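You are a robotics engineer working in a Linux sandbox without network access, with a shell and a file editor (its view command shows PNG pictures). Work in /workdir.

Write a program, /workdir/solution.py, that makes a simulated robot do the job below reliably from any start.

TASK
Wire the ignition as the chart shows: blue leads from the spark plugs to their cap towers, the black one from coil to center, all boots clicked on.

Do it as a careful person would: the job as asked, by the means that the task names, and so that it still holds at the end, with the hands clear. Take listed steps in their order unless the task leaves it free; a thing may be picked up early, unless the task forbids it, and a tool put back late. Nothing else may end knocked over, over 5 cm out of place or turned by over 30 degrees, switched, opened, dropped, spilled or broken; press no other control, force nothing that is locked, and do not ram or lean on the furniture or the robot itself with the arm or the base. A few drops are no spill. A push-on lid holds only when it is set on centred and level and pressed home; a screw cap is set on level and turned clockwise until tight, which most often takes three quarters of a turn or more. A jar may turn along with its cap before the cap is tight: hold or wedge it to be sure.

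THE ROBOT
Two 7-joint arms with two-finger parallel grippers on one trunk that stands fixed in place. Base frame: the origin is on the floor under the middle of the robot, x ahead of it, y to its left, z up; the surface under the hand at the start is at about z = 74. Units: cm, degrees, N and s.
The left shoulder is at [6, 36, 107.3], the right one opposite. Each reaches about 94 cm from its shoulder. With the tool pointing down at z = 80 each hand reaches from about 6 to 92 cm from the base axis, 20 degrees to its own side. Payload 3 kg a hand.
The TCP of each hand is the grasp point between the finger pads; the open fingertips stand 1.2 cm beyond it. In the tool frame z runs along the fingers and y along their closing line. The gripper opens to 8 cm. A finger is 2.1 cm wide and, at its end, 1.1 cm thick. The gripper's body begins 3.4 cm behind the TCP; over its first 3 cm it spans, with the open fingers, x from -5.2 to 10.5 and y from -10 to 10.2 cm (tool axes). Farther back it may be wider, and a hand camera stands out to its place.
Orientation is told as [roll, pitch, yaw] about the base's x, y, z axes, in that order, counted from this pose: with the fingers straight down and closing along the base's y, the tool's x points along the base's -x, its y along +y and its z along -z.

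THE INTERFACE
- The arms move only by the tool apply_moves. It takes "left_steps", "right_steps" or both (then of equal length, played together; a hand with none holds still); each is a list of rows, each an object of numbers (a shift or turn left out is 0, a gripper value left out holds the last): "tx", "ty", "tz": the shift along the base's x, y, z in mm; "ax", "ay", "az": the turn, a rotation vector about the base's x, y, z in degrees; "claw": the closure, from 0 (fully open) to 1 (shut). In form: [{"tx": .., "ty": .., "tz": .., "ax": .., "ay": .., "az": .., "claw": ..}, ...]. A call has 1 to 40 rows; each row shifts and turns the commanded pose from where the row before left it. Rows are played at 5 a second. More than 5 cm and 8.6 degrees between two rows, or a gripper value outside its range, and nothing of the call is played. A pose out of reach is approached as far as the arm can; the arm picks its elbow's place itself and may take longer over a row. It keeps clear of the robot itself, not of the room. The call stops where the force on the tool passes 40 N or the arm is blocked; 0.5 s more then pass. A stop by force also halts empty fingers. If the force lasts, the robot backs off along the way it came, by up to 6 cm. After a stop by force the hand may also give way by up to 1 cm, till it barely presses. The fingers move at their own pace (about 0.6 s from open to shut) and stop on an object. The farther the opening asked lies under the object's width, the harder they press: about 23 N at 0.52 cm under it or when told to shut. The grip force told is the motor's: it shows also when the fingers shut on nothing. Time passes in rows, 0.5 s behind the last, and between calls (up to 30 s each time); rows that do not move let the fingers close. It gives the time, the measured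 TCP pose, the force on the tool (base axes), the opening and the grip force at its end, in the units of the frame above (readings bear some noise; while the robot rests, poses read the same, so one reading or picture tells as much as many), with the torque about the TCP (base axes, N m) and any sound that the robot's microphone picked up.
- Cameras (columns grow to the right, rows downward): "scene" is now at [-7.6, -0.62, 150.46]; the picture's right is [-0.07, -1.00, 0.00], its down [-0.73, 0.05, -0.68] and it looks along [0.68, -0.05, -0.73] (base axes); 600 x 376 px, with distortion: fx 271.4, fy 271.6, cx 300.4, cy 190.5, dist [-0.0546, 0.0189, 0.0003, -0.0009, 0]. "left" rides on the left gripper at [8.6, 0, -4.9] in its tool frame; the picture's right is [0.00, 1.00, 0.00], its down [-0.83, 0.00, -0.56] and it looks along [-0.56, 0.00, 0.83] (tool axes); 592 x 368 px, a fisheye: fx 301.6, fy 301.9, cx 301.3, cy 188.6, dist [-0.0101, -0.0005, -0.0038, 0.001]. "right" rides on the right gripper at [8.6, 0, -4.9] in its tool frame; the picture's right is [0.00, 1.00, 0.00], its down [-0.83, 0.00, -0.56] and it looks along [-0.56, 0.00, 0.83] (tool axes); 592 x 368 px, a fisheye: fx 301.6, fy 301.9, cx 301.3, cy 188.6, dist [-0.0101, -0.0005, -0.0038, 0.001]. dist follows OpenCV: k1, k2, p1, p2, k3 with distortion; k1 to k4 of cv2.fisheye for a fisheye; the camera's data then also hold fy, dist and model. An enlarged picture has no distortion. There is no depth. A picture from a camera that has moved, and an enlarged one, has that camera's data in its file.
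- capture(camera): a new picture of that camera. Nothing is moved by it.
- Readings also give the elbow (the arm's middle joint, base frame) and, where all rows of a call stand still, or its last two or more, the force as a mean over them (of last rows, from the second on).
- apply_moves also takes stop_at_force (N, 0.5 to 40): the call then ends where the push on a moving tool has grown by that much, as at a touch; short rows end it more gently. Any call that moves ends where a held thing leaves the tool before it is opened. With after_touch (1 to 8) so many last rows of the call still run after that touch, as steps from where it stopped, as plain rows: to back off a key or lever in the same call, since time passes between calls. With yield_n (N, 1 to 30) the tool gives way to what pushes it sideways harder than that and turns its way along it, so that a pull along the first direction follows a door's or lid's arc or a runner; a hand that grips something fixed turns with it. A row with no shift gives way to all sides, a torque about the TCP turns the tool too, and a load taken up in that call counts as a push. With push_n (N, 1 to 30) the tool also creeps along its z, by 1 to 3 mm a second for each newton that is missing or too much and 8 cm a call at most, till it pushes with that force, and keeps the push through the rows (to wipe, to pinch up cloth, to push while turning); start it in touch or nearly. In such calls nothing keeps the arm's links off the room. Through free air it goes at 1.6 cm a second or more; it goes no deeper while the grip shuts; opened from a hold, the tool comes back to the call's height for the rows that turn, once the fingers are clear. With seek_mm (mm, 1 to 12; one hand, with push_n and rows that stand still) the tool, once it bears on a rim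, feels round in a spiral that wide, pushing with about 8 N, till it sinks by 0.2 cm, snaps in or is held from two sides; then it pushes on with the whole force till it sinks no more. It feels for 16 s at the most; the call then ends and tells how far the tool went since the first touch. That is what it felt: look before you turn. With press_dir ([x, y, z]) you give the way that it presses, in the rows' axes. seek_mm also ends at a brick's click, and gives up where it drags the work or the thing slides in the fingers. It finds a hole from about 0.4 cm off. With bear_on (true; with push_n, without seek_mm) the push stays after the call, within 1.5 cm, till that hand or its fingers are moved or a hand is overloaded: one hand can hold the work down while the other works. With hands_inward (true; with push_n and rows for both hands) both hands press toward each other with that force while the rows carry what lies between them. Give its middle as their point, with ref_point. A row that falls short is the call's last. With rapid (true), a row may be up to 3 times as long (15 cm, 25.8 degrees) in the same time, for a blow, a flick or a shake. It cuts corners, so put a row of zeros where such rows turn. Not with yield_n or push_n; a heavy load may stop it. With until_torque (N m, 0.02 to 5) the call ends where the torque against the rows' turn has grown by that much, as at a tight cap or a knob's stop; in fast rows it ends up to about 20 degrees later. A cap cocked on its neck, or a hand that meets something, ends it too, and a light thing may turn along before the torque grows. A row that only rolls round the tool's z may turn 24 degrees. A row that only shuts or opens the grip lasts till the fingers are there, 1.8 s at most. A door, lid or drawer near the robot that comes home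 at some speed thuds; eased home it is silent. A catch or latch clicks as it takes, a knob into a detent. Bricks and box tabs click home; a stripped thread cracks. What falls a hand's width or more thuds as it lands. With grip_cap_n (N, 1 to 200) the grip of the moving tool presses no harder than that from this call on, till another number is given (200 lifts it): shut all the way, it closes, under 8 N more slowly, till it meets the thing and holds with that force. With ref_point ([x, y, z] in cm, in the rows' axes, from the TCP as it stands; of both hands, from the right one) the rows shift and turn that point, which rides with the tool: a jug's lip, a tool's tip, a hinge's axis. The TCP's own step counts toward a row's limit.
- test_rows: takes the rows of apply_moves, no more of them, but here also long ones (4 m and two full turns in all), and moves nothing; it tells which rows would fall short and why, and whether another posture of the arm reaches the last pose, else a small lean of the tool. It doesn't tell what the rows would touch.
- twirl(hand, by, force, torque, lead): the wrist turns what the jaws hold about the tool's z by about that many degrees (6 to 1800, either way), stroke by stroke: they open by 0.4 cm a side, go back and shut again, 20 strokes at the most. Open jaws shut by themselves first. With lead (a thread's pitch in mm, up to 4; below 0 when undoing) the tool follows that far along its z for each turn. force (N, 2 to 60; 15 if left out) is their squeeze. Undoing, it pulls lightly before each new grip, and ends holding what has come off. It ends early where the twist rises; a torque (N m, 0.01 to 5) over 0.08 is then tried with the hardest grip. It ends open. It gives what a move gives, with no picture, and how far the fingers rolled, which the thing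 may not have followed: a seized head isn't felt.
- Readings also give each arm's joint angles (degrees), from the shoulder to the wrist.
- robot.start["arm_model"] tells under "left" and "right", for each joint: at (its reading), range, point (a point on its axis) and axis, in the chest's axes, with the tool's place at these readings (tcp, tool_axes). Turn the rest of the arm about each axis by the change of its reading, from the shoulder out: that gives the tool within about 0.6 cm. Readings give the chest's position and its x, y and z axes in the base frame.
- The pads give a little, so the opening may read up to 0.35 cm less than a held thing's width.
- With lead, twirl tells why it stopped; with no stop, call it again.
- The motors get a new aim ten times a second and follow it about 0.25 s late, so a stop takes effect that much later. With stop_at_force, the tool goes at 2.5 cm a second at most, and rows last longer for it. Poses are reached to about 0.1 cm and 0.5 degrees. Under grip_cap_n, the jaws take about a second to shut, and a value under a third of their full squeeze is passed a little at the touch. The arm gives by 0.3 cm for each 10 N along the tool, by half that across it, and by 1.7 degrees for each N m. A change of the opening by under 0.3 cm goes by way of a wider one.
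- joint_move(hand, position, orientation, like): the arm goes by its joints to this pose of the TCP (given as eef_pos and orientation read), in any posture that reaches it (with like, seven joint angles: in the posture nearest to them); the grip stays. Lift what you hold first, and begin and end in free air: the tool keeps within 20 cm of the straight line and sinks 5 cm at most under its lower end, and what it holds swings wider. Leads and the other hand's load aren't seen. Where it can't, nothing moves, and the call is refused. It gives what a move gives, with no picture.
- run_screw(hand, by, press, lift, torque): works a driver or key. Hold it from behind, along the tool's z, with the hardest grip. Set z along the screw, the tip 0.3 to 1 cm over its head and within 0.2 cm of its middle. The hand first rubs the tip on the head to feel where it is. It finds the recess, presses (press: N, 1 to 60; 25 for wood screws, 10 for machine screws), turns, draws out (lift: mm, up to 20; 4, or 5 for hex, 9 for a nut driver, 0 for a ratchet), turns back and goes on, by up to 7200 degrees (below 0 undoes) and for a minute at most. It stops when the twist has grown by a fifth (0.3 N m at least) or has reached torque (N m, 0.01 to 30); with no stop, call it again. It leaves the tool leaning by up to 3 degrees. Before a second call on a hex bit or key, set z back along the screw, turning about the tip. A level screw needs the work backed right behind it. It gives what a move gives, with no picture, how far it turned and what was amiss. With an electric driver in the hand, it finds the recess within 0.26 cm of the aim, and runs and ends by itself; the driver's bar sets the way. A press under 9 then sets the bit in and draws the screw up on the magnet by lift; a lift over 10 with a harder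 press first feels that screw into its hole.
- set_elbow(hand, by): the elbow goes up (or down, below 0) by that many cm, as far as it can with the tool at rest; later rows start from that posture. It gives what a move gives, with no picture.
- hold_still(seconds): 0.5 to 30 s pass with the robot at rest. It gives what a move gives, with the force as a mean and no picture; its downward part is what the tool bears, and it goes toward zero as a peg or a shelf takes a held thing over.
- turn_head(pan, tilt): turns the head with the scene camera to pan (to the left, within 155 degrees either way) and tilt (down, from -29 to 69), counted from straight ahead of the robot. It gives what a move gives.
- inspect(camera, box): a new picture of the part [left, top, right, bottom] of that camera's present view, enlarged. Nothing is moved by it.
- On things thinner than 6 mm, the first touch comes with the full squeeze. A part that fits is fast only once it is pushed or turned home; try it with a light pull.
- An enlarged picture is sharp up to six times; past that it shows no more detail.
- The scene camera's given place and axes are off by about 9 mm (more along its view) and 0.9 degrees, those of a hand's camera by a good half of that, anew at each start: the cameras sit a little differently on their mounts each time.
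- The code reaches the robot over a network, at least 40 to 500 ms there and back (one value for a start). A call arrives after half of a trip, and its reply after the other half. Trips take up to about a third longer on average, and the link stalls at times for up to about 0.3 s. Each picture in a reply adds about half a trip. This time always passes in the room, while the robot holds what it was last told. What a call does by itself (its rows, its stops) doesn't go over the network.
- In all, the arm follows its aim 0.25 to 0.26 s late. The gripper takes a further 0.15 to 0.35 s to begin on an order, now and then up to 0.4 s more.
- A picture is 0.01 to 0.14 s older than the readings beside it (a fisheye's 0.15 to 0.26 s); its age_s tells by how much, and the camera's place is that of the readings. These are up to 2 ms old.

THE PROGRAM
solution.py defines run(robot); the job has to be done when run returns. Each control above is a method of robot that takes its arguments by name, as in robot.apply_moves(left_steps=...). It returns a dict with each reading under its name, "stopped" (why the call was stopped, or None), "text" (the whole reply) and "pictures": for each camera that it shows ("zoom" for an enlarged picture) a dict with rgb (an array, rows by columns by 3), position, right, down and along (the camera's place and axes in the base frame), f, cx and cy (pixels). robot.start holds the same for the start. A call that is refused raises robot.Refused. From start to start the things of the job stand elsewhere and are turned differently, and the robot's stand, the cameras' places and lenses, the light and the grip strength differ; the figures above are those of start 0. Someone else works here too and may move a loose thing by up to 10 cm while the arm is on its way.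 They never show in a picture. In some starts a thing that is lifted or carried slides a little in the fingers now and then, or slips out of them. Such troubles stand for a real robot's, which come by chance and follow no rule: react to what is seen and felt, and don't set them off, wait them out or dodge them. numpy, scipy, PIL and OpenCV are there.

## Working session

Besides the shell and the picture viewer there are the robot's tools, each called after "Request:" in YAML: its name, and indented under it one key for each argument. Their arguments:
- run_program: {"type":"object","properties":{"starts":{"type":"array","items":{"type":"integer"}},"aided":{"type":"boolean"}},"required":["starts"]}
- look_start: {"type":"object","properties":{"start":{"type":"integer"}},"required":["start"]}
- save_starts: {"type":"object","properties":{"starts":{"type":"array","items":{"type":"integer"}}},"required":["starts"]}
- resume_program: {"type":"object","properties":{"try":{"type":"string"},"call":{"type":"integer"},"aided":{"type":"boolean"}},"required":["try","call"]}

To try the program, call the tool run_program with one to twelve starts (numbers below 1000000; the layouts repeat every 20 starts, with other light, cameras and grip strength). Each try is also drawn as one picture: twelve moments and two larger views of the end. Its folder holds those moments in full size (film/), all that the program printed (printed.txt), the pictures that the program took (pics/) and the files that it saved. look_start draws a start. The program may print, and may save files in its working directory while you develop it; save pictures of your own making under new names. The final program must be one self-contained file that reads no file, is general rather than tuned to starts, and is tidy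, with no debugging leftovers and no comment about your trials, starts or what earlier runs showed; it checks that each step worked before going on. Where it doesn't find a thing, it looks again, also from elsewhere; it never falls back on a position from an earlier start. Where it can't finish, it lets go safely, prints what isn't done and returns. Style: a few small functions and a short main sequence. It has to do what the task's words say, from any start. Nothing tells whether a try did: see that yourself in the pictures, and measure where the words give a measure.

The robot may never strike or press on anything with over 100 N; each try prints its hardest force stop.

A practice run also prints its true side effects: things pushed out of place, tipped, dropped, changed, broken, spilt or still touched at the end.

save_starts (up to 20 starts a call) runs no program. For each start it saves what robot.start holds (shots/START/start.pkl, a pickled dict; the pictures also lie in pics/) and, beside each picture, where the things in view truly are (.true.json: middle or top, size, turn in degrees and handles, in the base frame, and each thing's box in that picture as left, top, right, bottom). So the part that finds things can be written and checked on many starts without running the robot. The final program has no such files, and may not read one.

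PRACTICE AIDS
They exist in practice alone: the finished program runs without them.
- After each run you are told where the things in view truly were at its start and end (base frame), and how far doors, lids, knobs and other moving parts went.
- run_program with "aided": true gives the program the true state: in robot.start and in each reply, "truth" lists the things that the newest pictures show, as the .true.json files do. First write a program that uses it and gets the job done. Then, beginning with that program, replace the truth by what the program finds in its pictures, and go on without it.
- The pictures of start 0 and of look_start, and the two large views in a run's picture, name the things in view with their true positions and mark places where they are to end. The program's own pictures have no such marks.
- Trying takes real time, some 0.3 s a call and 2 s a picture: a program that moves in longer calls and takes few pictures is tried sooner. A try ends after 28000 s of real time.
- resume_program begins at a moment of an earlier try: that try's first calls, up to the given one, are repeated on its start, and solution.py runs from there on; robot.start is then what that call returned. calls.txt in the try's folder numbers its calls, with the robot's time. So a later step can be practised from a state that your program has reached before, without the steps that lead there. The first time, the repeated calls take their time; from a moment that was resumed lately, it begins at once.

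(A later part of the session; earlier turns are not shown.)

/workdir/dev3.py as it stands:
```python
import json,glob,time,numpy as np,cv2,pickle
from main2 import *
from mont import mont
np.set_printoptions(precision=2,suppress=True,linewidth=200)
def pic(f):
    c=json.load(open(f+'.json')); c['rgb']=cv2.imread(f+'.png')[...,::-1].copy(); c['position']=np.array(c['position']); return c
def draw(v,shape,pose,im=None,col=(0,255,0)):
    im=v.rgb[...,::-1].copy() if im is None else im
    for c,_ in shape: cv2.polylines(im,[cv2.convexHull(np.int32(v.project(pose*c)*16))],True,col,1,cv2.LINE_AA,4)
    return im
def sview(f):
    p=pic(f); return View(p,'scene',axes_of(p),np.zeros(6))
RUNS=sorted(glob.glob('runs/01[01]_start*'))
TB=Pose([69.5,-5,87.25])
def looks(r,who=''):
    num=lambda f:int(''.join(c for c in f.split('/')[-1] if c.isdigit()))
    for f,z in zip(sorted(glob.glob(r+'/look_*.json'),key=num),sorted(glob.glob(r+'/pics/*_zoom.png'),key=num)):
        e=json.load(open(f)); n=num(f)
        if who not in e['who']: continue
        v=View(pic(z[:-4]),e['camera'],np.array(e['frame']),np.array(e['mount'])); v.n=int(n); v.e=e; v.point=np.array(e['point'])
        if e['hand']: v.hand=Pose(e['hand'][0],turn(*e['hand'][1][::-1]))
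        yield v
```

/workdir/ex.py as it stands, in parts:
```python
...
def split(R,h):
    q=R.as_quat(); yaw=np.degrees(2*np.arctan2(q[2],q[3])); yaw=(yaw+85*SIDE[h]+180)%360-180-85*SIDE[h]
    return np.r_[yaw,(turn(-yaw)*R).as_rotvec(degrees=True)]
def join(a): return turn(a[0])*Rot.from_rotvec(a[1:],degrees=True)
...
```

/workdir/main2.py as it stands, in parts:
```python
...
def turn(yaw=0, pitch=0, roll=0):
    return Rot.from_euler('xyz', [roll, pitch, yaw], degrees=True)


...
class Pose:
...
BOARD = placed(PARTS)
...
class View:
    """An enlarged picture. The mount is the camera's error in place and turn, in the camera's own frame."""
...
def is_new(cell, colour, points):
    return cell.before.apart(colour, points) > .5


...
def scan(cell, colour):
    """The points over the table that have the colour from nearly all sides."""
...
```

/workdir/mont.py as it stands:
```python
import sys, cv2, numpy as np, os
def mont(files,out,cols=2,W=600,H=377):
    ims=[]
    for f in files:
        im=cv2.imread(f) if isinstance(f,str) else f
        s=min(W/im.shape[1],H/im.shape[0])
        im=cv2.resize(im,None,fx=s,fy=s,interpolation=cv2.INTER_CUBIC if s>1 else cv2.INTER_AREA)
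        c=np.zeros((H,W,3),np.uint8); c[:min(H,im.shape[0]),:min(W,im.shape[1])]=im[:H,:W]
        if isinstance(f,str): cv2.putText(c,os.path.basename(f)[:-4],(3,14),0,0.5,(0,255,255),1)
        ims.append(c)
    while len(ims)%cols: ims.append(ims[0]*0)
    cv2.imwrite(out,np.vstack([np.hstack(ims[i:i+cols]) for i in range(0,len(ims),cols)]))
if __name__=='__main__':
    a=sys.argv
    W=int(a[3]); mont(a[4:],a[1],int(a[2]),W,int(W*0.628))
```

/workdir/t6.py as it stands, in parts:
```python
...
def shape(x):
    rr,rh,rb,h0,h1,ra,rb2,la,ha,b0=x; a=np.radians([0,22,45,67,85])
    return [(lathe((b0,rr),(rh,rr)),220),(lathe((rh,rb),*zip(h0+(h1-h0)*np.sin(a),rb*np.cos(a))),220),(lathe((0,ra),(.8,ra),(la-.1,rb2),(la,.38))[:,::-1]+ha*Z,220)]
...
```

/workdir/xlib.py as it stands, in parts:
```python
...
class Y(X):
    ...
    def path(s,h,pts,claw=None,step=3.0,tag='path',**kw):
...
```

Request:
run_program:
  starts: [1,2,3,4,5,7,8,9]

```text
start 1: the program ran to its end; ended at 1965 s after 1324 calls; force stops 0; side effects: none; picture: runs/036_start1/film.png
truly, at the start (base frame, cm): blue spark lead middle [64.0, 16.5, 75.6]; blue lead boot middle [80.4, 16.5, 76.3], turned 180.0 degrees; blue lead boot middle [47.6, 16.5, 76.3], turned 0.0 degrees; blue spark lead middle [64.0, 21.3, 75.6]; blue lead boot middle [80.4, 21.3, 76.3], turned 180.0 degrees; blue lead boot middle [47.6, 21.3, 76.3], turned 0.0 degrees; blue spark lead middle [64.0, 26.1, 75.6]; blue lead boot middle [80.4, 26.1, 76.3], turned 180.0 degrees; blue lead boot middle [47.6, 26.1, 76.3], turned 0.0 degrees; blue spark lead middle [64.0, 30.9, 75.6]; blue lead boot middle [80.4, 30.9, 76.3], turned 180.0 degrees; blue lead boot middle [47.6, 30.9, 76.3], turned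 0.0 degrees; blue spark lead middle [64.0, -33.8, 75.6]; blue lead boot middle [80.4, -33.8, 76.3], turned 180.0 degrees; blue lead boot middle [47.6, -33.8, 76.3], turned 0.0 degrees; blue spark lead middle [64.0, -38.6, 75.6]
truly, at the end (base frame, cm): blue spark lead middle [74.3, -18.3, 83.5]; blue lead boot middle [67.4, -15.0, 76.8], turned -120.0 degrees; blue lead boot middle [80.1, -15.7, 75.5], turned -74.0 degrees; blue spark lead middle [63.6, -1.3, 85.5]; blue lead boot middle [69.3, 0.6, 87.1], turned 105.0 degrees; blue lead boot middle [56.0, -11.5, 82.0], turned 37.0 degrees; blue spark lead middle [68.8, -17.4, 84.5]; blue lead boot middle [56.1, -16.4, 81.9], turned 7.0 degrees; blue lead boot middle [73.9, -8.2, 87.1], turned -84.0 degrees; blue spark lead middle [67.1, 3.7, 84.6]; blue lead boot middle [73.8, -1.9, 87.1], turned 100.0 degrees; blue lead boot middle [56.1, -2.5, 81.9], turned 19.0 degrees; blue spark lead middle [64.0, -33.8, 75.6]; blue lead boot middle [80.4, -33.8, 76.3], turned 180.0 degrees; blue lead boot middle [47.6, -33.8, 76.3], turned 0.0 degrees; blue spark lead middle [64.0, -38.6, 75.6]
gave up

start 2: the program ran to its end; ended at 1401 s after 899 calls; force stops 0; side effects: none; picture: runs/036_start2/film.png
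truly, at the start (base frame, cm): blue spark lead middle [64.0, 16.5, 75.6]; blue lead boot middle [80.4, 16.5, 76.3], turned 180.0 degrees; blue lead boot middle [47.6, 16.5, 76.3], turned 0.0 degrees; blue spark lead middle [64.0, 21.3, 75.6]; blue lead boot middle [80.4, 21.3, 76.3], turned 180.0 degrees; blue lead boot middle [47.6, 21.3, 76.3], turned 0.0 degrees; blue spark lead middle [64.0, 26.1, 75.6]; blue lead boot middle [80.4, 26.1, 76.3], turned 180.0 degrees; blue lead boot middle [47.6, 26.1, 76.3], turned 0.0 degrees; blue spark lead middle [64.0, 30.9, 75.6]; blue lead boot middle [80.4, 30.9, 76.3], turned 180.0 degrees; blue lead boot middle [47.6, 30.9, 76.3], turned 0.0 degrees; blue spark lead middle [64.0, -33.8, 75.6]; blue lead boot middle [80.4, -33.8, 76.3], turned 180.0 degrees; blue lead boot middle [47.6, -33.8, 76.3], turned 0.0 degrees; blue spark lead middle [64.0, -38.6, 75.6]
truly, at the end (base frame, cm): blue spark lead middle [63.1, -0.1, 83.6]; blue lead boot middle [69.3, 0.6, 87.1], turned 105.0 degrees; blue lead boot middle [56.0, -11.5, 82.0], turned 36.0 degrees; blue spark lead middle [69.1, -16.8, 85.2]; blue lead boot middle [56.1, -16.4, 81.9], turned 8.0 degrees; blue lead boot middle [73.9, -8.1, 87.1], turned -80.0 degrees; blue spark lead middle [67.5, 3.6, 83.1]; blue lead boot middle [73.8, -1.9, 87.1], turned 97.0 degrees; blue lead boot middle [56.1, -2.5, 81.9], turned 22.0 degrees; blue spark lead middle [74.3, 7.1, 83.3]; blue lead boot middle [68.4, -1.8, 86.2], turned 47.0 degrees; blue lead boot middle [68.0, 6.8, 76.6], turned 21.0 degrees; blue spark lead middle [64.0, -33.8, 75.6]; blue lead boot middle [80.4, -33.8, 76.3], turned 180.0 degrees; blue lead boot middle [47.6, -33.8, 76.3], turned 0.0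 degrees; blue spark lead middle [63.5, -8.7, 85.2]
gave up

start 3: the program ran to its end; ended at 530 s after 355 calls; force stops 0; side effects: none; picture: runs/036_start3/film.png
truly, at the start (base frame, cm): blue spark lead middle [64.0, 16.5, 75.6]; blue lead boot middle [80.4, 16.5, 76.3], turned 180.0 degrees; blue lead boot middle [47.6, 16.5, 76.3], turned 0.0 degrees; blue spark lead middle [64.0, 21.3, 75.6]; blue lead boot middle [80.4, 21.3, 76.3], turned 180.0 degrees; blue lead boot middle [47.6, 21.3, 76.3], turned 0.0 degrees; blue spark lead middle [64.0, 26.1, 75.6]; blue lead boot middle [80.4, 26.1, 76.3], turned 180.0 degrees; blue lead boot middle [47.6, 26.1, 76.3], turned 0.0 degrees; blue spark lead middle [64.0, 30.9, 75.6]; blue lead boot middle [80.4, 30.9, 76.3], turned 180.0 degrees; blue lead boot middle [47.6, 30.9, 76.3], turned 0.0 degrees; blue spark lead middle [64.0, -33.8, 75.6]; blue lead boot middle [80.4, -33.8, 76.3], turned 180.0 degrees; blue lead boot middle [47.6, -33.8, 76.3], turned 0.0 degrees; blue spark lead middle [64.0, -38.6, 75.6]
truly, at the end (base frame, cm): blue spark lead middle [64.0, 16.5, 75.6]; blue lead boot middle [80.4, 16.5, 76.3], turned 180.0 degrees; blue lead boot middle [47.6, 16.5, 76.3], turned 0.0 degrees; blue spark lead middle [64.0, 21.3, 75.6]; blue lead boot middle [80.4, 21.3, 76.3], turned 180.0 degrees; blue lead boot middle [47.6, 21.3, 76.3], turned 0.0 degrees; blue spark lead middle [64.0, 26.1, 75.6]; blue lead boot middle [80.4, 26.1, 76.3], turned 180.0 degrees; blue lead boot middle [47.6, 26.1, 76.3], turned 0.0 degrees; blue spark lead middle [69.0, -6.8, 84.2]; blue lead boot middle [75.0, -14.6, 76.8], turned 93.0 degrees; blue lead boot middle [59.9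, -3.8, 77.5], turned 7.0 degrees; blue spark lead middle [64.0, -33.8, 75.6]; blue lead boot middle [80.4, -33.8, 76.3], turned 180.0 degrees; blue lead boot middle [47.6, -33.8, 76.3], turned 0.0 degrees; blue spark lead middle [64.0, -38.6, 75.6]
gave up

start 4: the program ran to its end; ended at 776 s after 493 calls; force stops 0; side effects: none; picture: runs/036_start4/film.png
truly, at the start (base frame, cm): blue spark lead middle [64.0, 16.5, 75.6]; blue lead boot middle [80.4, 16.5, 76.3], turned 180.0 degrees; blue lead boot middle [47.6, 16.5, 76.3], turned 0.0 degrees; blue spark lead middle [64.0, 21.3, 75.6]; blue lead boot middle [80.4, 21.3, 76.3], turned 180.0 degrees; blue lead boot middle [47.6, 21.3, 76.3], turned 0.0 degrees; blue spark lead middle [64.0, 26.1, 75.6]; blue lead boot middle [80.4, 26.1, 76.3], turned 180.0 degrees; blue lead boot middle [47.6, 26.1, 76.3], turned 0.0 degrees; blue spark lead middle [64.0, 30.9, 75.6]; blue lead boot middle [80.4, 30.9, 76.3], turned 180.0 degrees; blue lead boot middle [47.6, 30.9, 76.3], turned 0.0 degrees; blue spark lead middle [64.0, -33.8, 75.6]; blue lead boot middle [80.4, -33.8, 76.3], turned 180.0 degrees; blue lead boot middle [47.6, -33.8, 76.3], turned 0.0 degrees; blue spark lead middle [64.0, -38.6, 75.6]
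truly, at the end (base frame, cm): blue spark lead middle [64.0, 16.5, 75.6]; blue lead boot middle [80.4, 16.5, 76.3], turned 180.0 degrees; blue lead boot middle [47.6, 16.5, 76.3], turned 0.0 degrees; blue spark lead middle [73.0, -14.3, 82.8]; blue lead boot middle [80.2, -17.3, 75.5], turned -2.0 degrees; blue lead boot middle [61.4, -11.8, 76.9], turned 14.0 degrees; blue spark lead middle [69.0, -17.1, 84.8]; blue lead boot middle [56.1, -16.4, 81.9], turned 9.0 degrees; blue lead boot middle [74.0, -8.2, 87.1], turned -80.0 degrees; blue spark lead middle [66.7, 3.9, 84.2]; blue lead boot middle [73.7, -1.9, 87.1], turned 106.0 degrees; blue lead boot middle [56.1, -2.5, 81.9], turned 22.0 degrees; blue spark lead middle [64.0, -33.8, 75.6]; blue lead boot middle [80.4, -33.8, 76.3], turned 180.0 degrees; blue lead boot middle [47.6, -33.8, 76.3], turned 0.0 degrees; blue spark lead middle [64.0, -38.6, 75.6]
gave up

start 5: the program ran to its end; ended at 745 s after 574 calls; force stops 1, the hardest at 40 N; side effects: none; picture: runs/036_start5/film.png
truly, at the start (base frame, cm): blue spark lead middle [64.0, 16.5, 75.6]; blue lead boot middle [80.4, 16.5, 76.3], turned 180.0 degrees; blue lead boot middle [47.6, 16.5, 76.3], turned 0.0 degrees; blue spark lead middle [64.0, 21.3, 75.6]; blue lead boot middle [80.4, 21.3, 76.3], turned 180.0 degrees; blue lead boot middle [47.6, 21.3, 76.3], turned 0.0 degrees; blue spark lead middle [64.0, 26.1, 75.6]; blue lead boot middle [80.4, 26.1, 76.3], turned 180.0 degrees; blue lead boot middle [47.6, 26.1, 76.3], turned 0.0 degrees; blue spark lead middle [64.0, 30.9, 75.6]; blue lead boot middle [80.4, 30.9, 76.3], turned 180.0 degrees; blue lead boot middle [47.6, 30.9, 76.3], turned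 0.0 degrees; blue spark lead middle [64.0, -33.8, 75.6]; blue lead boot middle [80.4, -33.8, 76.3], turned 180.0 degrees; blue lead boot middle [47.6, -33.8, 76.3], turned 0.0 degrees; blue spark lead middle [64.0, -38.6, 75.6]
truly, at the end (base frame, cm): blue spark lead middle [64.0, 16.5, 75.6]; blue lead boot middle [80.4, 16.5, 76.3], turned 180.0 degrees; blue lead boot middle [47.6, 16.5, 76.3], turned 0.0 degrees; blue spark lead middle [68.6, -6.6, 86.3]; blue lead boot middle [59.6, -14.1, 77.1], turned 31.0 degrees; blue lead boot middle [78.3, 0.8, 83.6], turned -145.0 degrees; blue spark lead middle [66.8, 3.8, 84.6]; blue lead boot middle [73.7, -1.9, 87.1], turned 105.0 degrees; blue lead boot middle [56.1, -2.5, 82.0], turned 20.0 degrees; blue spark lead middle [80.8, -50.9, 74.5]; blue lead boot middle [75.6, -47.3, 75.6], turned 3.0 degrees; blue lead boot middle [71.9, -47.6, 75.3], turned -46.0 degrees; blue spark lead middle [63.9, -33.5, 75.6]; blue lead boot middle [80.3, -33.7, 76.3], turned 177.0 degrees; blue lead boot middle [47.5, -33.8, 76.3], turned 1.0 degrees; blue spark lead middle [64.0, -38.6, 75.6]
gave up

start 7: the program ran to its end; ended at 848 s after 607 calls; force stops 0; side effects: none; picture: runs/036_start7/film.png
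truly, at the start (base frame, cm): blue spark lead middle [64.0, 16.5, 75.6]; blue lead boot middle [80.4, 16.5, 76.3], turned -180.0 degrees; blue lead boot middle [47.6, 16.5, 76.3], turned 0.0 degrees; blue spark lead middle [64.0, 21.3, 75.6]; blue lead boot middle [80.4, 21.3, 76.3], turned -180.0 degrees; blue lead boot middle [47.6, 21.3, 76.3], turned 0.0 degrees; blue spark lead middle [64.0, 26.1, 75.6]; blue lead boot middle [80.4, 26.1, 76.3], turned -180.0 degrees; blue lead boot middle [47.6, 26.1, 76.3], turned 0.0 degrees; blue spark lead middle [64.0, 30.9, 75.6]; blue lead boot middle [80.4, 30.9, 76.3], turned -180.0 degrees; blue lead boot middle [47.6, 30.9, 76.3], turned 0.0 degrees; blue spark lead middle [64.0, -33.8, 75.6]; blue lead boot middle [80.4, -33.8, 76.3], turned -180.0 degrees; blue lead boot middle [47.6, -33.8, 76.3], turned 0.0 degrees; blue spark lead middle [64.0, -38.6, 75.6]
truly, at the end (base frame, cm): blue spark lead middle [64.1, 18.4, 75.5]; blue lead boot middle [80.2, 16.7, 76.3], turned 165.0 degrees; blue lead boot middle [47.8, 16.6, 76.3], turned 11.0 degrees; blue spark lead middle [71.5, 6.9, 75.2]; blue lead boot middle [79.3, -3.5, 74.9], turned 95.0 degrees; blue lead boot middle [58.7, 4.1, 76.3], turned 39.0 degrees; blue spark lead middle [69.1, -17.1, 85.2]; blue lead boot middle [56.1, -16.4, 81.9], turned 7.0 degrees; blue lead boot middle [73.9, -8.1, 87.1], turned -79.0 degrees; blue spark lead middle [66.8, 3.8, 84.2]; blue lead boot middle [73.7, -1.9, 87.1], turned 104.0 degrees; blue lead boot middle [56.1, -2.5, 81.9], turned 21.0 degrees; blue spark lead middle [64.0, -33.8, 75.6]; blue lead boot middle [80.4, -33.8, 76.3], turned -180.0 degrees; blue lead boot middle [47.6, -33.8, 76.3], turned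 0.0 degrees; blue spark lead middle [64.0, -38.6, 75.6]
gave up

start 8: the program ran to its end; ended at 561 s after 353 calls; force stops 0; side effects: none; picture: runs/036_start8/film.png
truly, at the start (base frame, cm): blue spark lead middle [64.0, 16.5, 75.6]; blue lead boot middle [80.4, 16.5, 76.3], turned 180.0 degrees; blue lead boot middle [47.6, 16.5, 76.3], turned 0.0 degrees; blue spark lead middle [64.0, 21.3, 75.6]; blue lead boot middle [80.4, 21.3, 76.3], turned 180.0 degrees; blue lead boot middle [47.6, 21.3, 76.3], turned 0.0 degrees; blue spark lead middle [64.0, 26.1, 75.6]; blue lead boot middle [80.4, 26.1, 76.3], turned 180.0 degrees; blue lead boot middle [47.6, 26.1, 76.3], turned 0.0 degrees; blue spark lead middle [64.0, 30.9, 75.6]; blue lead boot middle [80.4, 30.9, 76.3], turned 180.0 degrees; blue lead boot middle [47.6, 30.9, 76.3], turned 0.0 degrees; blue spark lead middle [64.0, -33.8, 75.6]; blue lead boot middle [80.4, -33.8, 76.3], turned 180.0 degrees; blue lead boot middle [47.6, -33.8, 76.3], turned 0.0 degrees; blue spark lead middle [64.0, -38.6, 75.6]
truly, at the end (base frame, cm): blue spark lead middle [64.0, 16.5, 75.6]; blue lead boot middle [80.4, 16.5, 76.3], turned 180.0 degrees; blue lead boot middle [47.6, 16.5, 76.3], turned 0.0 degrees; blue spark lead middle [64.0, 21.3, 75.6]; blue lead boot middle [80.4, 21.3, 76.3], turned 180.0 degrees; blue lead boot middle [47.6, 21.3, 76.3], turned 0.0 degrees; blue spark lead middle [64.0, 26.1, 75.6]; blue lead boot middle [80.4, 26.1, 76.3], turned 180.0 degrees; blue lead boot middle [47.6, 26.1, 76.3], turned 0.0 degrees; blue spark lead middle [61.1, -6.7, 75.3]; blue lead boot middle [59.0, -16.1, 76.5], turned 104.0 degrees; blue lead boot middle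 [64.1, -13.8, 76.4], turned 76.0 degrees; blue spark lead middle [64.0, -33.8, 75.6]; blue lead boot middle [80.4, -33.8, 76.3], turned 180.0 degrees; blue lead boot middle [47.6, -33.8, 76.3], turned 0.0 degrees; blue spark lead middle [64.0, -38.6, 75.6]
gave up

start 9: the program ran to its end; ended at 572 s after 471 calls; force stops 0; side effects: none; picture: runs/036_start9/film.png
truly, at the start (base frame, cm): blue spark lead middle [64.0, 16.5, 75.6]; blue lead boot middle [80.4, 16.5, 76.3], turned 180.0 degrees; blue lead boot middle [47.6, 16.5, 76.3], turned 0.0 degrees; blue spark lead middle [64.0, 21.3, 75.6]; blue lead boot middle [80.4, 21.3, 76.3], turned 180.0 degrees; blue lead boot middle [47.6, 21.3, 76.3], turned 0.0 degrees; blue spark lead middle [64.0, 26.1, 75.6]; blue lead boot middle [80.4, 26.1, 76.3], turned 180.0 degrees; blue lead boot middle [47.6, 26.1, 76.3], turned 0.0 degrees; blue spark lead middle [64.0, 30.9, 75.6]; blue lead boot middle [80.4, 30.9, 76.3], turned 180.0 degrees; blue lead boot middle [47.6, 30.9, 76.3], turned 0.0 degrees; blue spark lead middle [64.0, -33.8, 75.6]; blue lead boot middle [80.4, -33.8, 76.3], turned 180.0 degrees; blue lead boot middle [47.6, -33.8, 76.3], turned 0.0 degrees; blue spark lead middle [64.0, -38.6, 75.6]
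truly, at the end (base frame, cm): blue spark lead middle [64.0, 16.5, 75.6]; blue lead boot middle [80.4, 16.5, 76.3], turned 180.0 degrees; blue lead boot middle [47.6, 16.5, 76.3], turned 0.0 degrees; blue spark lead middle [64.0, 21.3, 75.6]; blue lead boot middle [80.4, 21.3, 76.3], turned 180.0 degrees; blue lead boot middle [47.6, 21.3, 76.3], turned 0.0 degrees; blue spark lead middle [66.9, -12.8, 84.1]; blue lead boot middle [67.1, -0.5, 86.3], turned -84.0 degrees; blue lead boot middle [63.0, -11.0, 76.1], turned -82.0 degrees; blue spark lead middle [66.6, 3.7, 84.4]; blue lead boot middle [73.7, -1.9, 87.1], turned 106.0 degrees; blue lead boot middle [56.1, -2.5, 81.9], turned 20.0 degrees; blue spark lead middle [64.0, -33.8, 75.6]; blue lead boot middle [80.4, -33.8, 76.3], turned 180.0 degrees; blue lead boot middle [47.6, -33.8, 76.3], turned 0.0 degrees; blue spark lead middle [64.0, -38.6, 75.6]
gave up
```

```bash
cd /workdir; for s in 1 2 3 4 5 7 8 9; do echo "== $s"; grep -E "^LEAD|^FAULT|^PRINT|FELL|PINCHES|LAID|Trace" runs/036_start$s/out.txt | sed -e 's/^LEAD \([a-z]* [a-z0-9]*\).*/\n[\1]/' -e 's/PRINT [a-z]* [a-z0-9]*: //' -e 's/ before.*//' -e 's/^ *//' -e 's/the \(left\|right\) hand lost its boot/lost/' -e 's/no blue cable lies in the open/NONE/' -e 's/the force on the tool changed.*/force/' | cut -c1-50 | grep -v "^FELL\|^lost" | tr '\n' ';' ; echo; done
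```

```text
== 1
;[lead 3];;[lead 6];FAULT fit2 left 13 20;FAULT lift right 10 27;PINCHES 254 22157 1542 83 5.1s;LAID OUT;the right hand needs a better grip;;[lead 5];FAULT fit1 left 12 19;a hand fell short of its aim;FAULT lift right 9 20;PINCHES 467 33147 3575 128 6.8s;the hand missed the cable;PINCHES 526 33107 3654 107 5.6s;the hand missed the cable;PINCHES 585 32787 3635 160 6.6s;LAID OUT;the free boot is not to be seen;the free boot is not to be seen;the free boot is not to be seen;the right hand needs a better grip;the left hand needs a better grip;the free boot is not to be seen;the free boot is not to be seen;the free boot is not to be seen;the free boot is not to be seen;LAID OUT;stopped in row 3 (right hand): force;the right hand needs a better grip;the right hand needs a better grip;the boot does not click on;;[lead 2];FAULT fit2 left 13 25;FAULT lift right 18 33;PINCHES 1143 34873 2725 54 6.3s;the hand missed the cable;PINCHES 1199 34843 2737 20 6.1s;the hand missed the cable;PINCHES 1258 34990 2727 60 6.7s;the hand missed the cable;PINCHES 1317 34840 2692 18 5.5s;the hand missed the cable;
== 2
;[lead 3];FAULT fit1 left 13 19;a hand fell short of its aim;FAULT lift right 4 22;PINCHES 171 20037 3109 163 5.3s;the hand missed the cable;PINCHES 230 20201 3143 139 6.5s;LAID OUT;the boot is not where it was;;[lead 6];;[lead 5];;[lead 2];the boot is not where it was;;[lead 1];the right hand needs a better grip;FAULT fit1 right 4 19;FAULT lift left 9 21;PINCHES 715 32912 4058 28 7.8s;the hand missed the cable;PINCHES 774 32887 4022 10 7.5s;the hand missed the cable;PINCHES 833 33176 4018 15 7.7s;the hand missed the cable;PINCHES 889 32834 3926 2 7.6s;the hand missed the cable;
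== 3
;[lead 3];FAULT fit1 right 17 19;FAULT lift left 5 33;PINCHES 169 17391 1216 20 5.7s;the hand missed the cable;PINCHES 228 17770 1249 28 5.1s;stopped in row 2 (left hand): force;PINCHES 289 17478 1362 45 6.2s;the hand missed the cable;PINCHES 345 17636 1294 34 6.3s;the hand missed the cable;
== 4
;[lead 3];;[lead 6];;[lead 5];FAULT fit2 right 12 25;FAULT lift left 3 31;PINCHES 319 17440 1273 2 5.4s;the hand missed the cable;PINCHES 375 17336 1292 2 6.5s;the hand missed the cable;PINCHES 434 17183 1280 0 6.6s;NONE;PINCHES 486 17140 1216 2 7.4s;the hand missed the cable;
== 5
;[lead 3];FAULT fit1 left 11 19;a hand fell short of its aim;FAULT lift right 19 23;PINCHES 171 19127 3679 184 5.2s;LAID OUT;stopped in row 2 (right hand): force;;[lead 6];FAULT fit2 left 7 20;FAULT lift right 3 28;PINCHES 400 19610 2089 40 5.7s;the hand missed the cable;PINCHES 456 19590 2088 22 5.6s;the hand missed the cable;PINCHES 515 19806 2087 0 6.3s;NONE;PINCHES 567 19545 2088 20 5.7s;the hand missed the cable;
== 7
;[lead 3];FAULT fit1 right 4 19;FAULT lift left 19 22;what lies there is no blue boot;the left hand needs a better grip;;[lead 6];;[lead 5];FAULT fit2 right 14 25;FAULT lift left 10 34;PINCHES 426 18934 2308 5 6.8s;the hand missed the cable;PINCHES 482 19013 2342 20 6.2s;the hand missed the cable;PINCHES 541 18979 2311 18 6.0s;the hand missed the cable;PINCHES 600 18985 2313 18 7.9s;the hand missed the cable;
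== 8
;[lead 3];FAULT fit1 left 5 19;FAULT lift right 15 25;PINCHES 169 17721 3638 3 5.5s;the hand missed the cable;PINCHES 228 17941 3622 5 6.6s;the hand missed the cable;PINCHES 287 17740 3665 3 6.7s;the hand missed the cable;PINCHES 343 17614 3582 12 6.1s;the hand missed the cable;
== 9
;[lead 3];;[lead 6];the left hand needs a better grip;FAULT fit1 right 5 14;FAULT lift left 3 26;PINCHES 287 21178 4714 40 5.1s;the hand missed the cable;PINCHES 346 21134 4756 42 5.1s;the hand missed the cable;PINCHES 405 21130 4680 17 4.9s;the hand missed the cable;PINCHES 461 20871 4697 35 5.0s;the hand missed the cable;
```

```bash
cd /workdir && python3 - <<'E'
import cv2
from mont import mont
ims=[]
for s,n in ((1,1143),(2,715),(3,169),(4,319),(5,400),(7,426),(8,169),(9,287)):
    for k in ('ov','cab'):
        im=cv2.imread(f'runs/036_start{s}/{k}_{n}.jpg'); h,w=im.shape[:2]
        im=im[int(h*.1):int(h*.85),int(w*.25):int(w*.75)].copy(); cv2.putText(im,f'{s} {n}',(5,25),0,.9,(0,255,255),2); ims.append(im)
mont(ims,'m.jpg',4,500,470)
E
```

```text
(no output)
```

View /workdir/m.jpg

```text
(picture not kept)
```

```bash
cd /workdir && cat > t2.py <<'E'
from dev3 import *
import main2, pickle, os
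CASES=((1,1143),(2,715),(3,169),(4,319),(5,400),(7,426),(8,169),(9,287),(1,254),(1,467),(2,171),(5,171))
def load(s,n,run='036'):
    f=f'case_{run}_{s}_{n}.pkl'
    if os.path.exists(f): return pickle.load(open(f,'rb'))
    r=f'runs/{run}_start{s}'; num=lambda f:int(''.join(c for c in f.split('/')[-1] if c.isdigit()))
    # pair looks with zooms through the calls list
    calls=[l.split() for l in open(r+'/calls.txt')]; ins=[int(c[0]) for c in calls if c[-1]=='inspect']
    zs=sorted(glob.glob(r+'/pics/*_zoom.png'),key=num); assert len(ins)==len(zs),(len(ins),len(zs))
    z=dict(zip(ins,zs)); vs=[]
    L=[l for l in open(r+'/out.txt') if 'FELL' in l and int(l.split()[1])<n]; before=int(L[-1].split()[-1])
    ns=[num(f) for f in sorted(glob.glob(r+'/look_*.json'),key=num) if num(f)<n][-9:]
    for k in [before]+ns:
        e=json.load(open(r+'/look_%03d.json'%k)); vs.append((pic(z[k][:-4]),e['camera'],np.array(e['frame']),np.array(e['mount'])))
    b=np.load(r+'/cloud_%03d.npz'%n)['board']
    pickle.dump((vs,b),open(f,'wb')); return vs,b
class C:
    def __init__(s,k,n,run='036'):
        vs,b=load(k,n,run); s.vs=[View(*v) for v in vs]; s.board=Pose(b[:3],turn(b[3])); s.before=s.vs[0]; s.it=iter(s.vs[2:])
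    def look(s,cam,p,h): return s.vs[1] if cam=='scene' else next(s.it)
    def release(s,*a): pass
    def move(s,*a,**k): pass
    def park(s,*a): pass
def plot(c,P,W,opts=(),S=11):
    out=[]
    for ax,lo,hi in (((1,0),(-25,50),(15,84)),((1,2),(-25,73),(15,94)),((0,2),(48,73),(88,94))):
        im=np.zeros((int((hi[1]-lo[1])*S),int((hi[0]-lo[0])*S),3),np.uint8)
        def px(p):
            u=(p[...,ax[0]]-lo[0])*S; 
            if ax[0]==1: u=im.shape[1]-u
            return np.int32(np.stack([u,(hi[1]-p[...,ax[1]])*S],-1))
        inside=lambda A:A[(A[:,1]>-27)&(A[:,1]<15)]
        for A,col in ((c.board*np.vstack([x for x,_ in BOARD]),(90,90,90)),(inside(P),(160,110,0)),(inside(W),(0,0,255))):
            for u,v in px(A): cv2.circle(im,(int(u),int(v)),1,col,-1)
        for i,(h,p,half) in list(enumerate(opts))[::-1]: cv2.line(im,*[tuple(px(p*(k*Y-.7*Z)).tolist()) for k in(-1.3,1.3)],(0,255,255) if i==0 else (0,160,0),3 if i==0 else 1)
        out.append(im)
    return np.vstack(out)
if __name__=='__main__':
    ims=[]
    for s,n in CASES[:4]:
        c=C(s,n); P=scan(c,'blue'); W=P[is_new(c,'blue',P)]; ims.append(plot(c,P,W))
    cv2.imwrite('m.jpg',np.hstack(ims))
    mont([v.rgb[...,::-1] for v in c.vs[2:]],'m2.jpg',4,480,330)
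E
python3 t2.py
```

```text
(no output)
```

View /workdir/m.jpg

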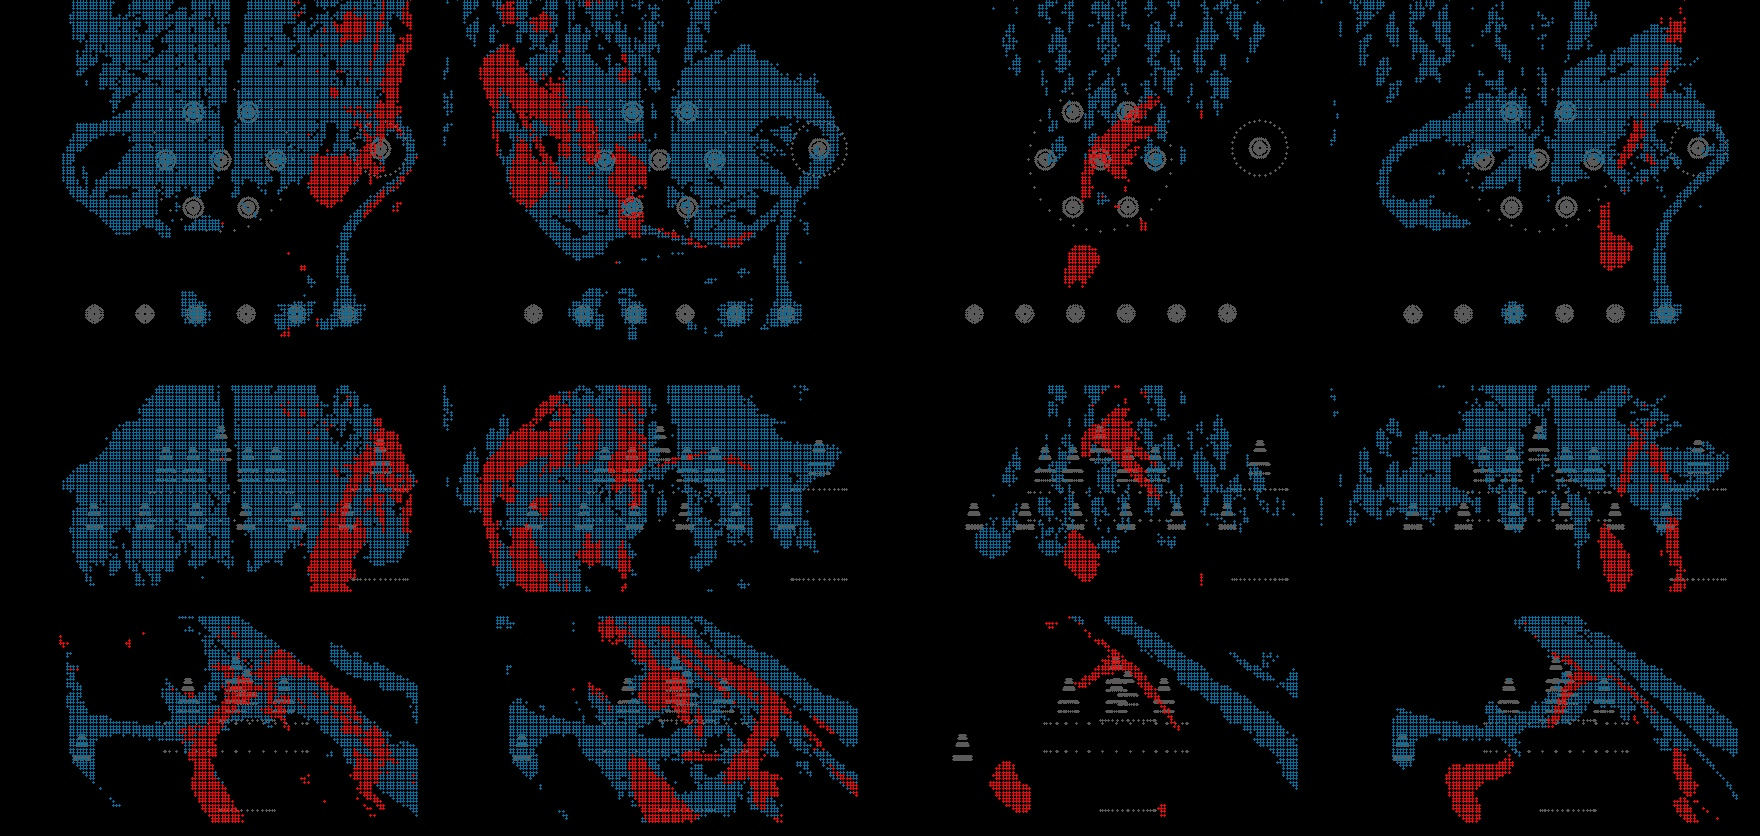

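View /workdir/m2.jpg

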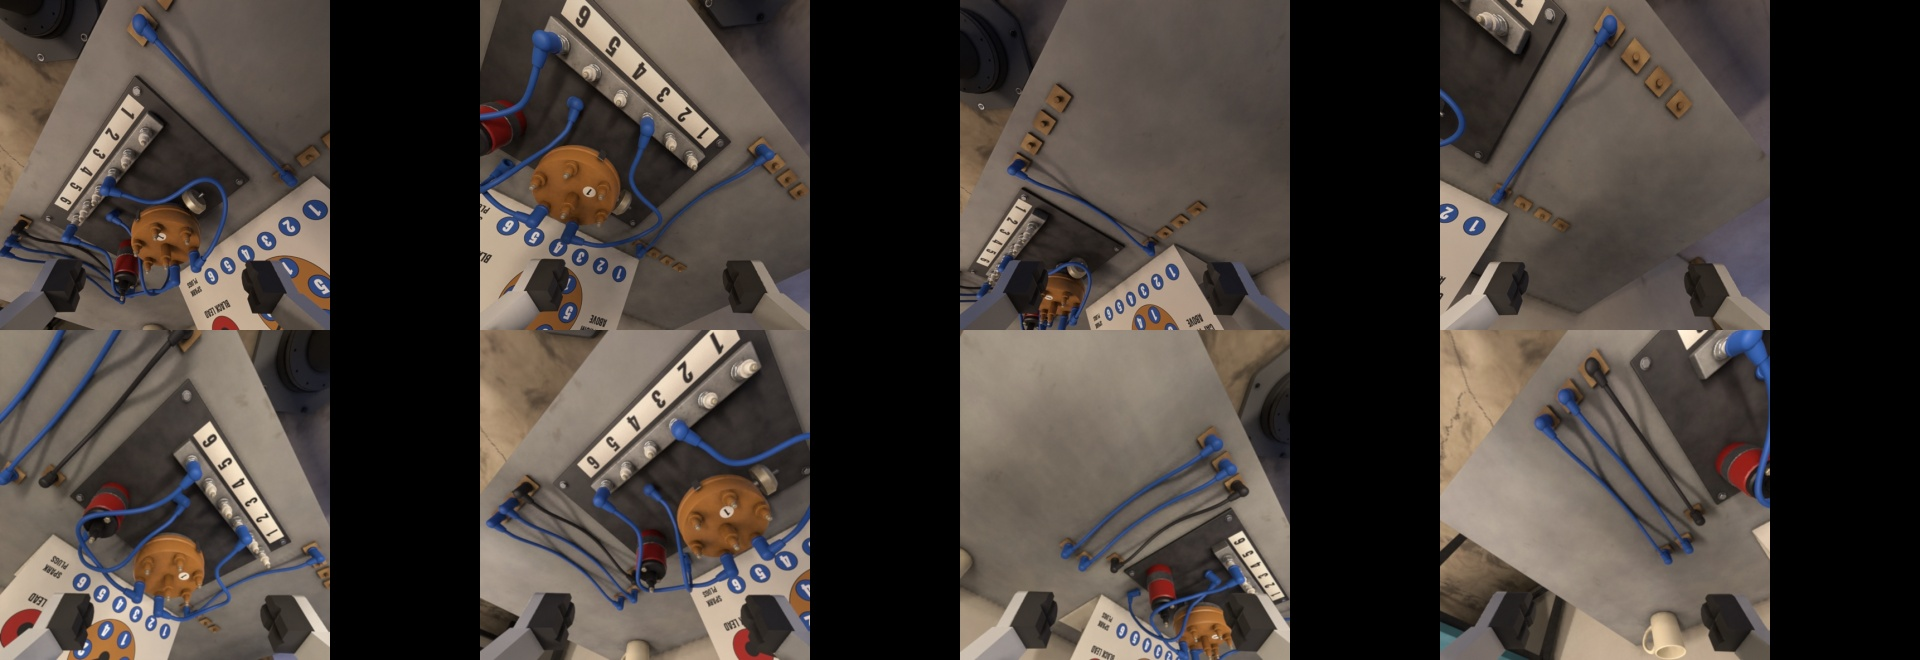

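```bash
cd /workdir && cp main.py solution.py && python3 -c "import solution" && cmp main.py main_v26.py && wc -l main.py main2.py && ls && ls runs | tail -5
```

```text
  768 main.py
  807 main2.py
 1575 total
a.txt
b.txt
ba0.pkl
case_036_1_1143.pkl
case_036_2_715.pkl
case_036_3_169.pkl
case_036_4_319.pkl
clicks.py
dev.py
dev2.py
dev3.py
end_0.jpg
end_1.jpg
end_2.jpg
endm.py
ev.py
ex.py
ex2.py
ex3.py
ex3body.py
exhead.py
exhead2.py
exp1.py
fault.py
fault2.py
fits.py
geo.py
k2.py
k3.py
k4.py
k5.py
kin.py
logs.py
m.jpg
m2.jpg
m2.py
m3.py
main.py
main2.py
main_v18.py
main_v20.py
main_v21.py
main_v22.py
main_v23.py
main_v24.py
main_v25.py
main_v26.py
mk3.sh
mock.py
mont.py
mount.pkl
pairs.pkl
pics
pr.sh
runs
see.py
sh.sh
shots
solution.py
start0
t1.py
t10.py
t11.py
t12.py
t13.py
t14.py
t15.py
t16.py
t17.py
t18.py
t19.py
t2.py
t20.py
t21.py
t22.py
t23.py
t24.py
t3.py
t4.py
t5.py
t6.py
t7.py
t8.py
t9.py
t_new.py
tmp0.jpg
tmp1.jpg
tmp2.jpg
tmp3.jpg
tpress.py
v
vis.py
wrap.py
wrap2.py
xlib.py
036_start4
036_start5
036_start7
036_start8
036_start9
```

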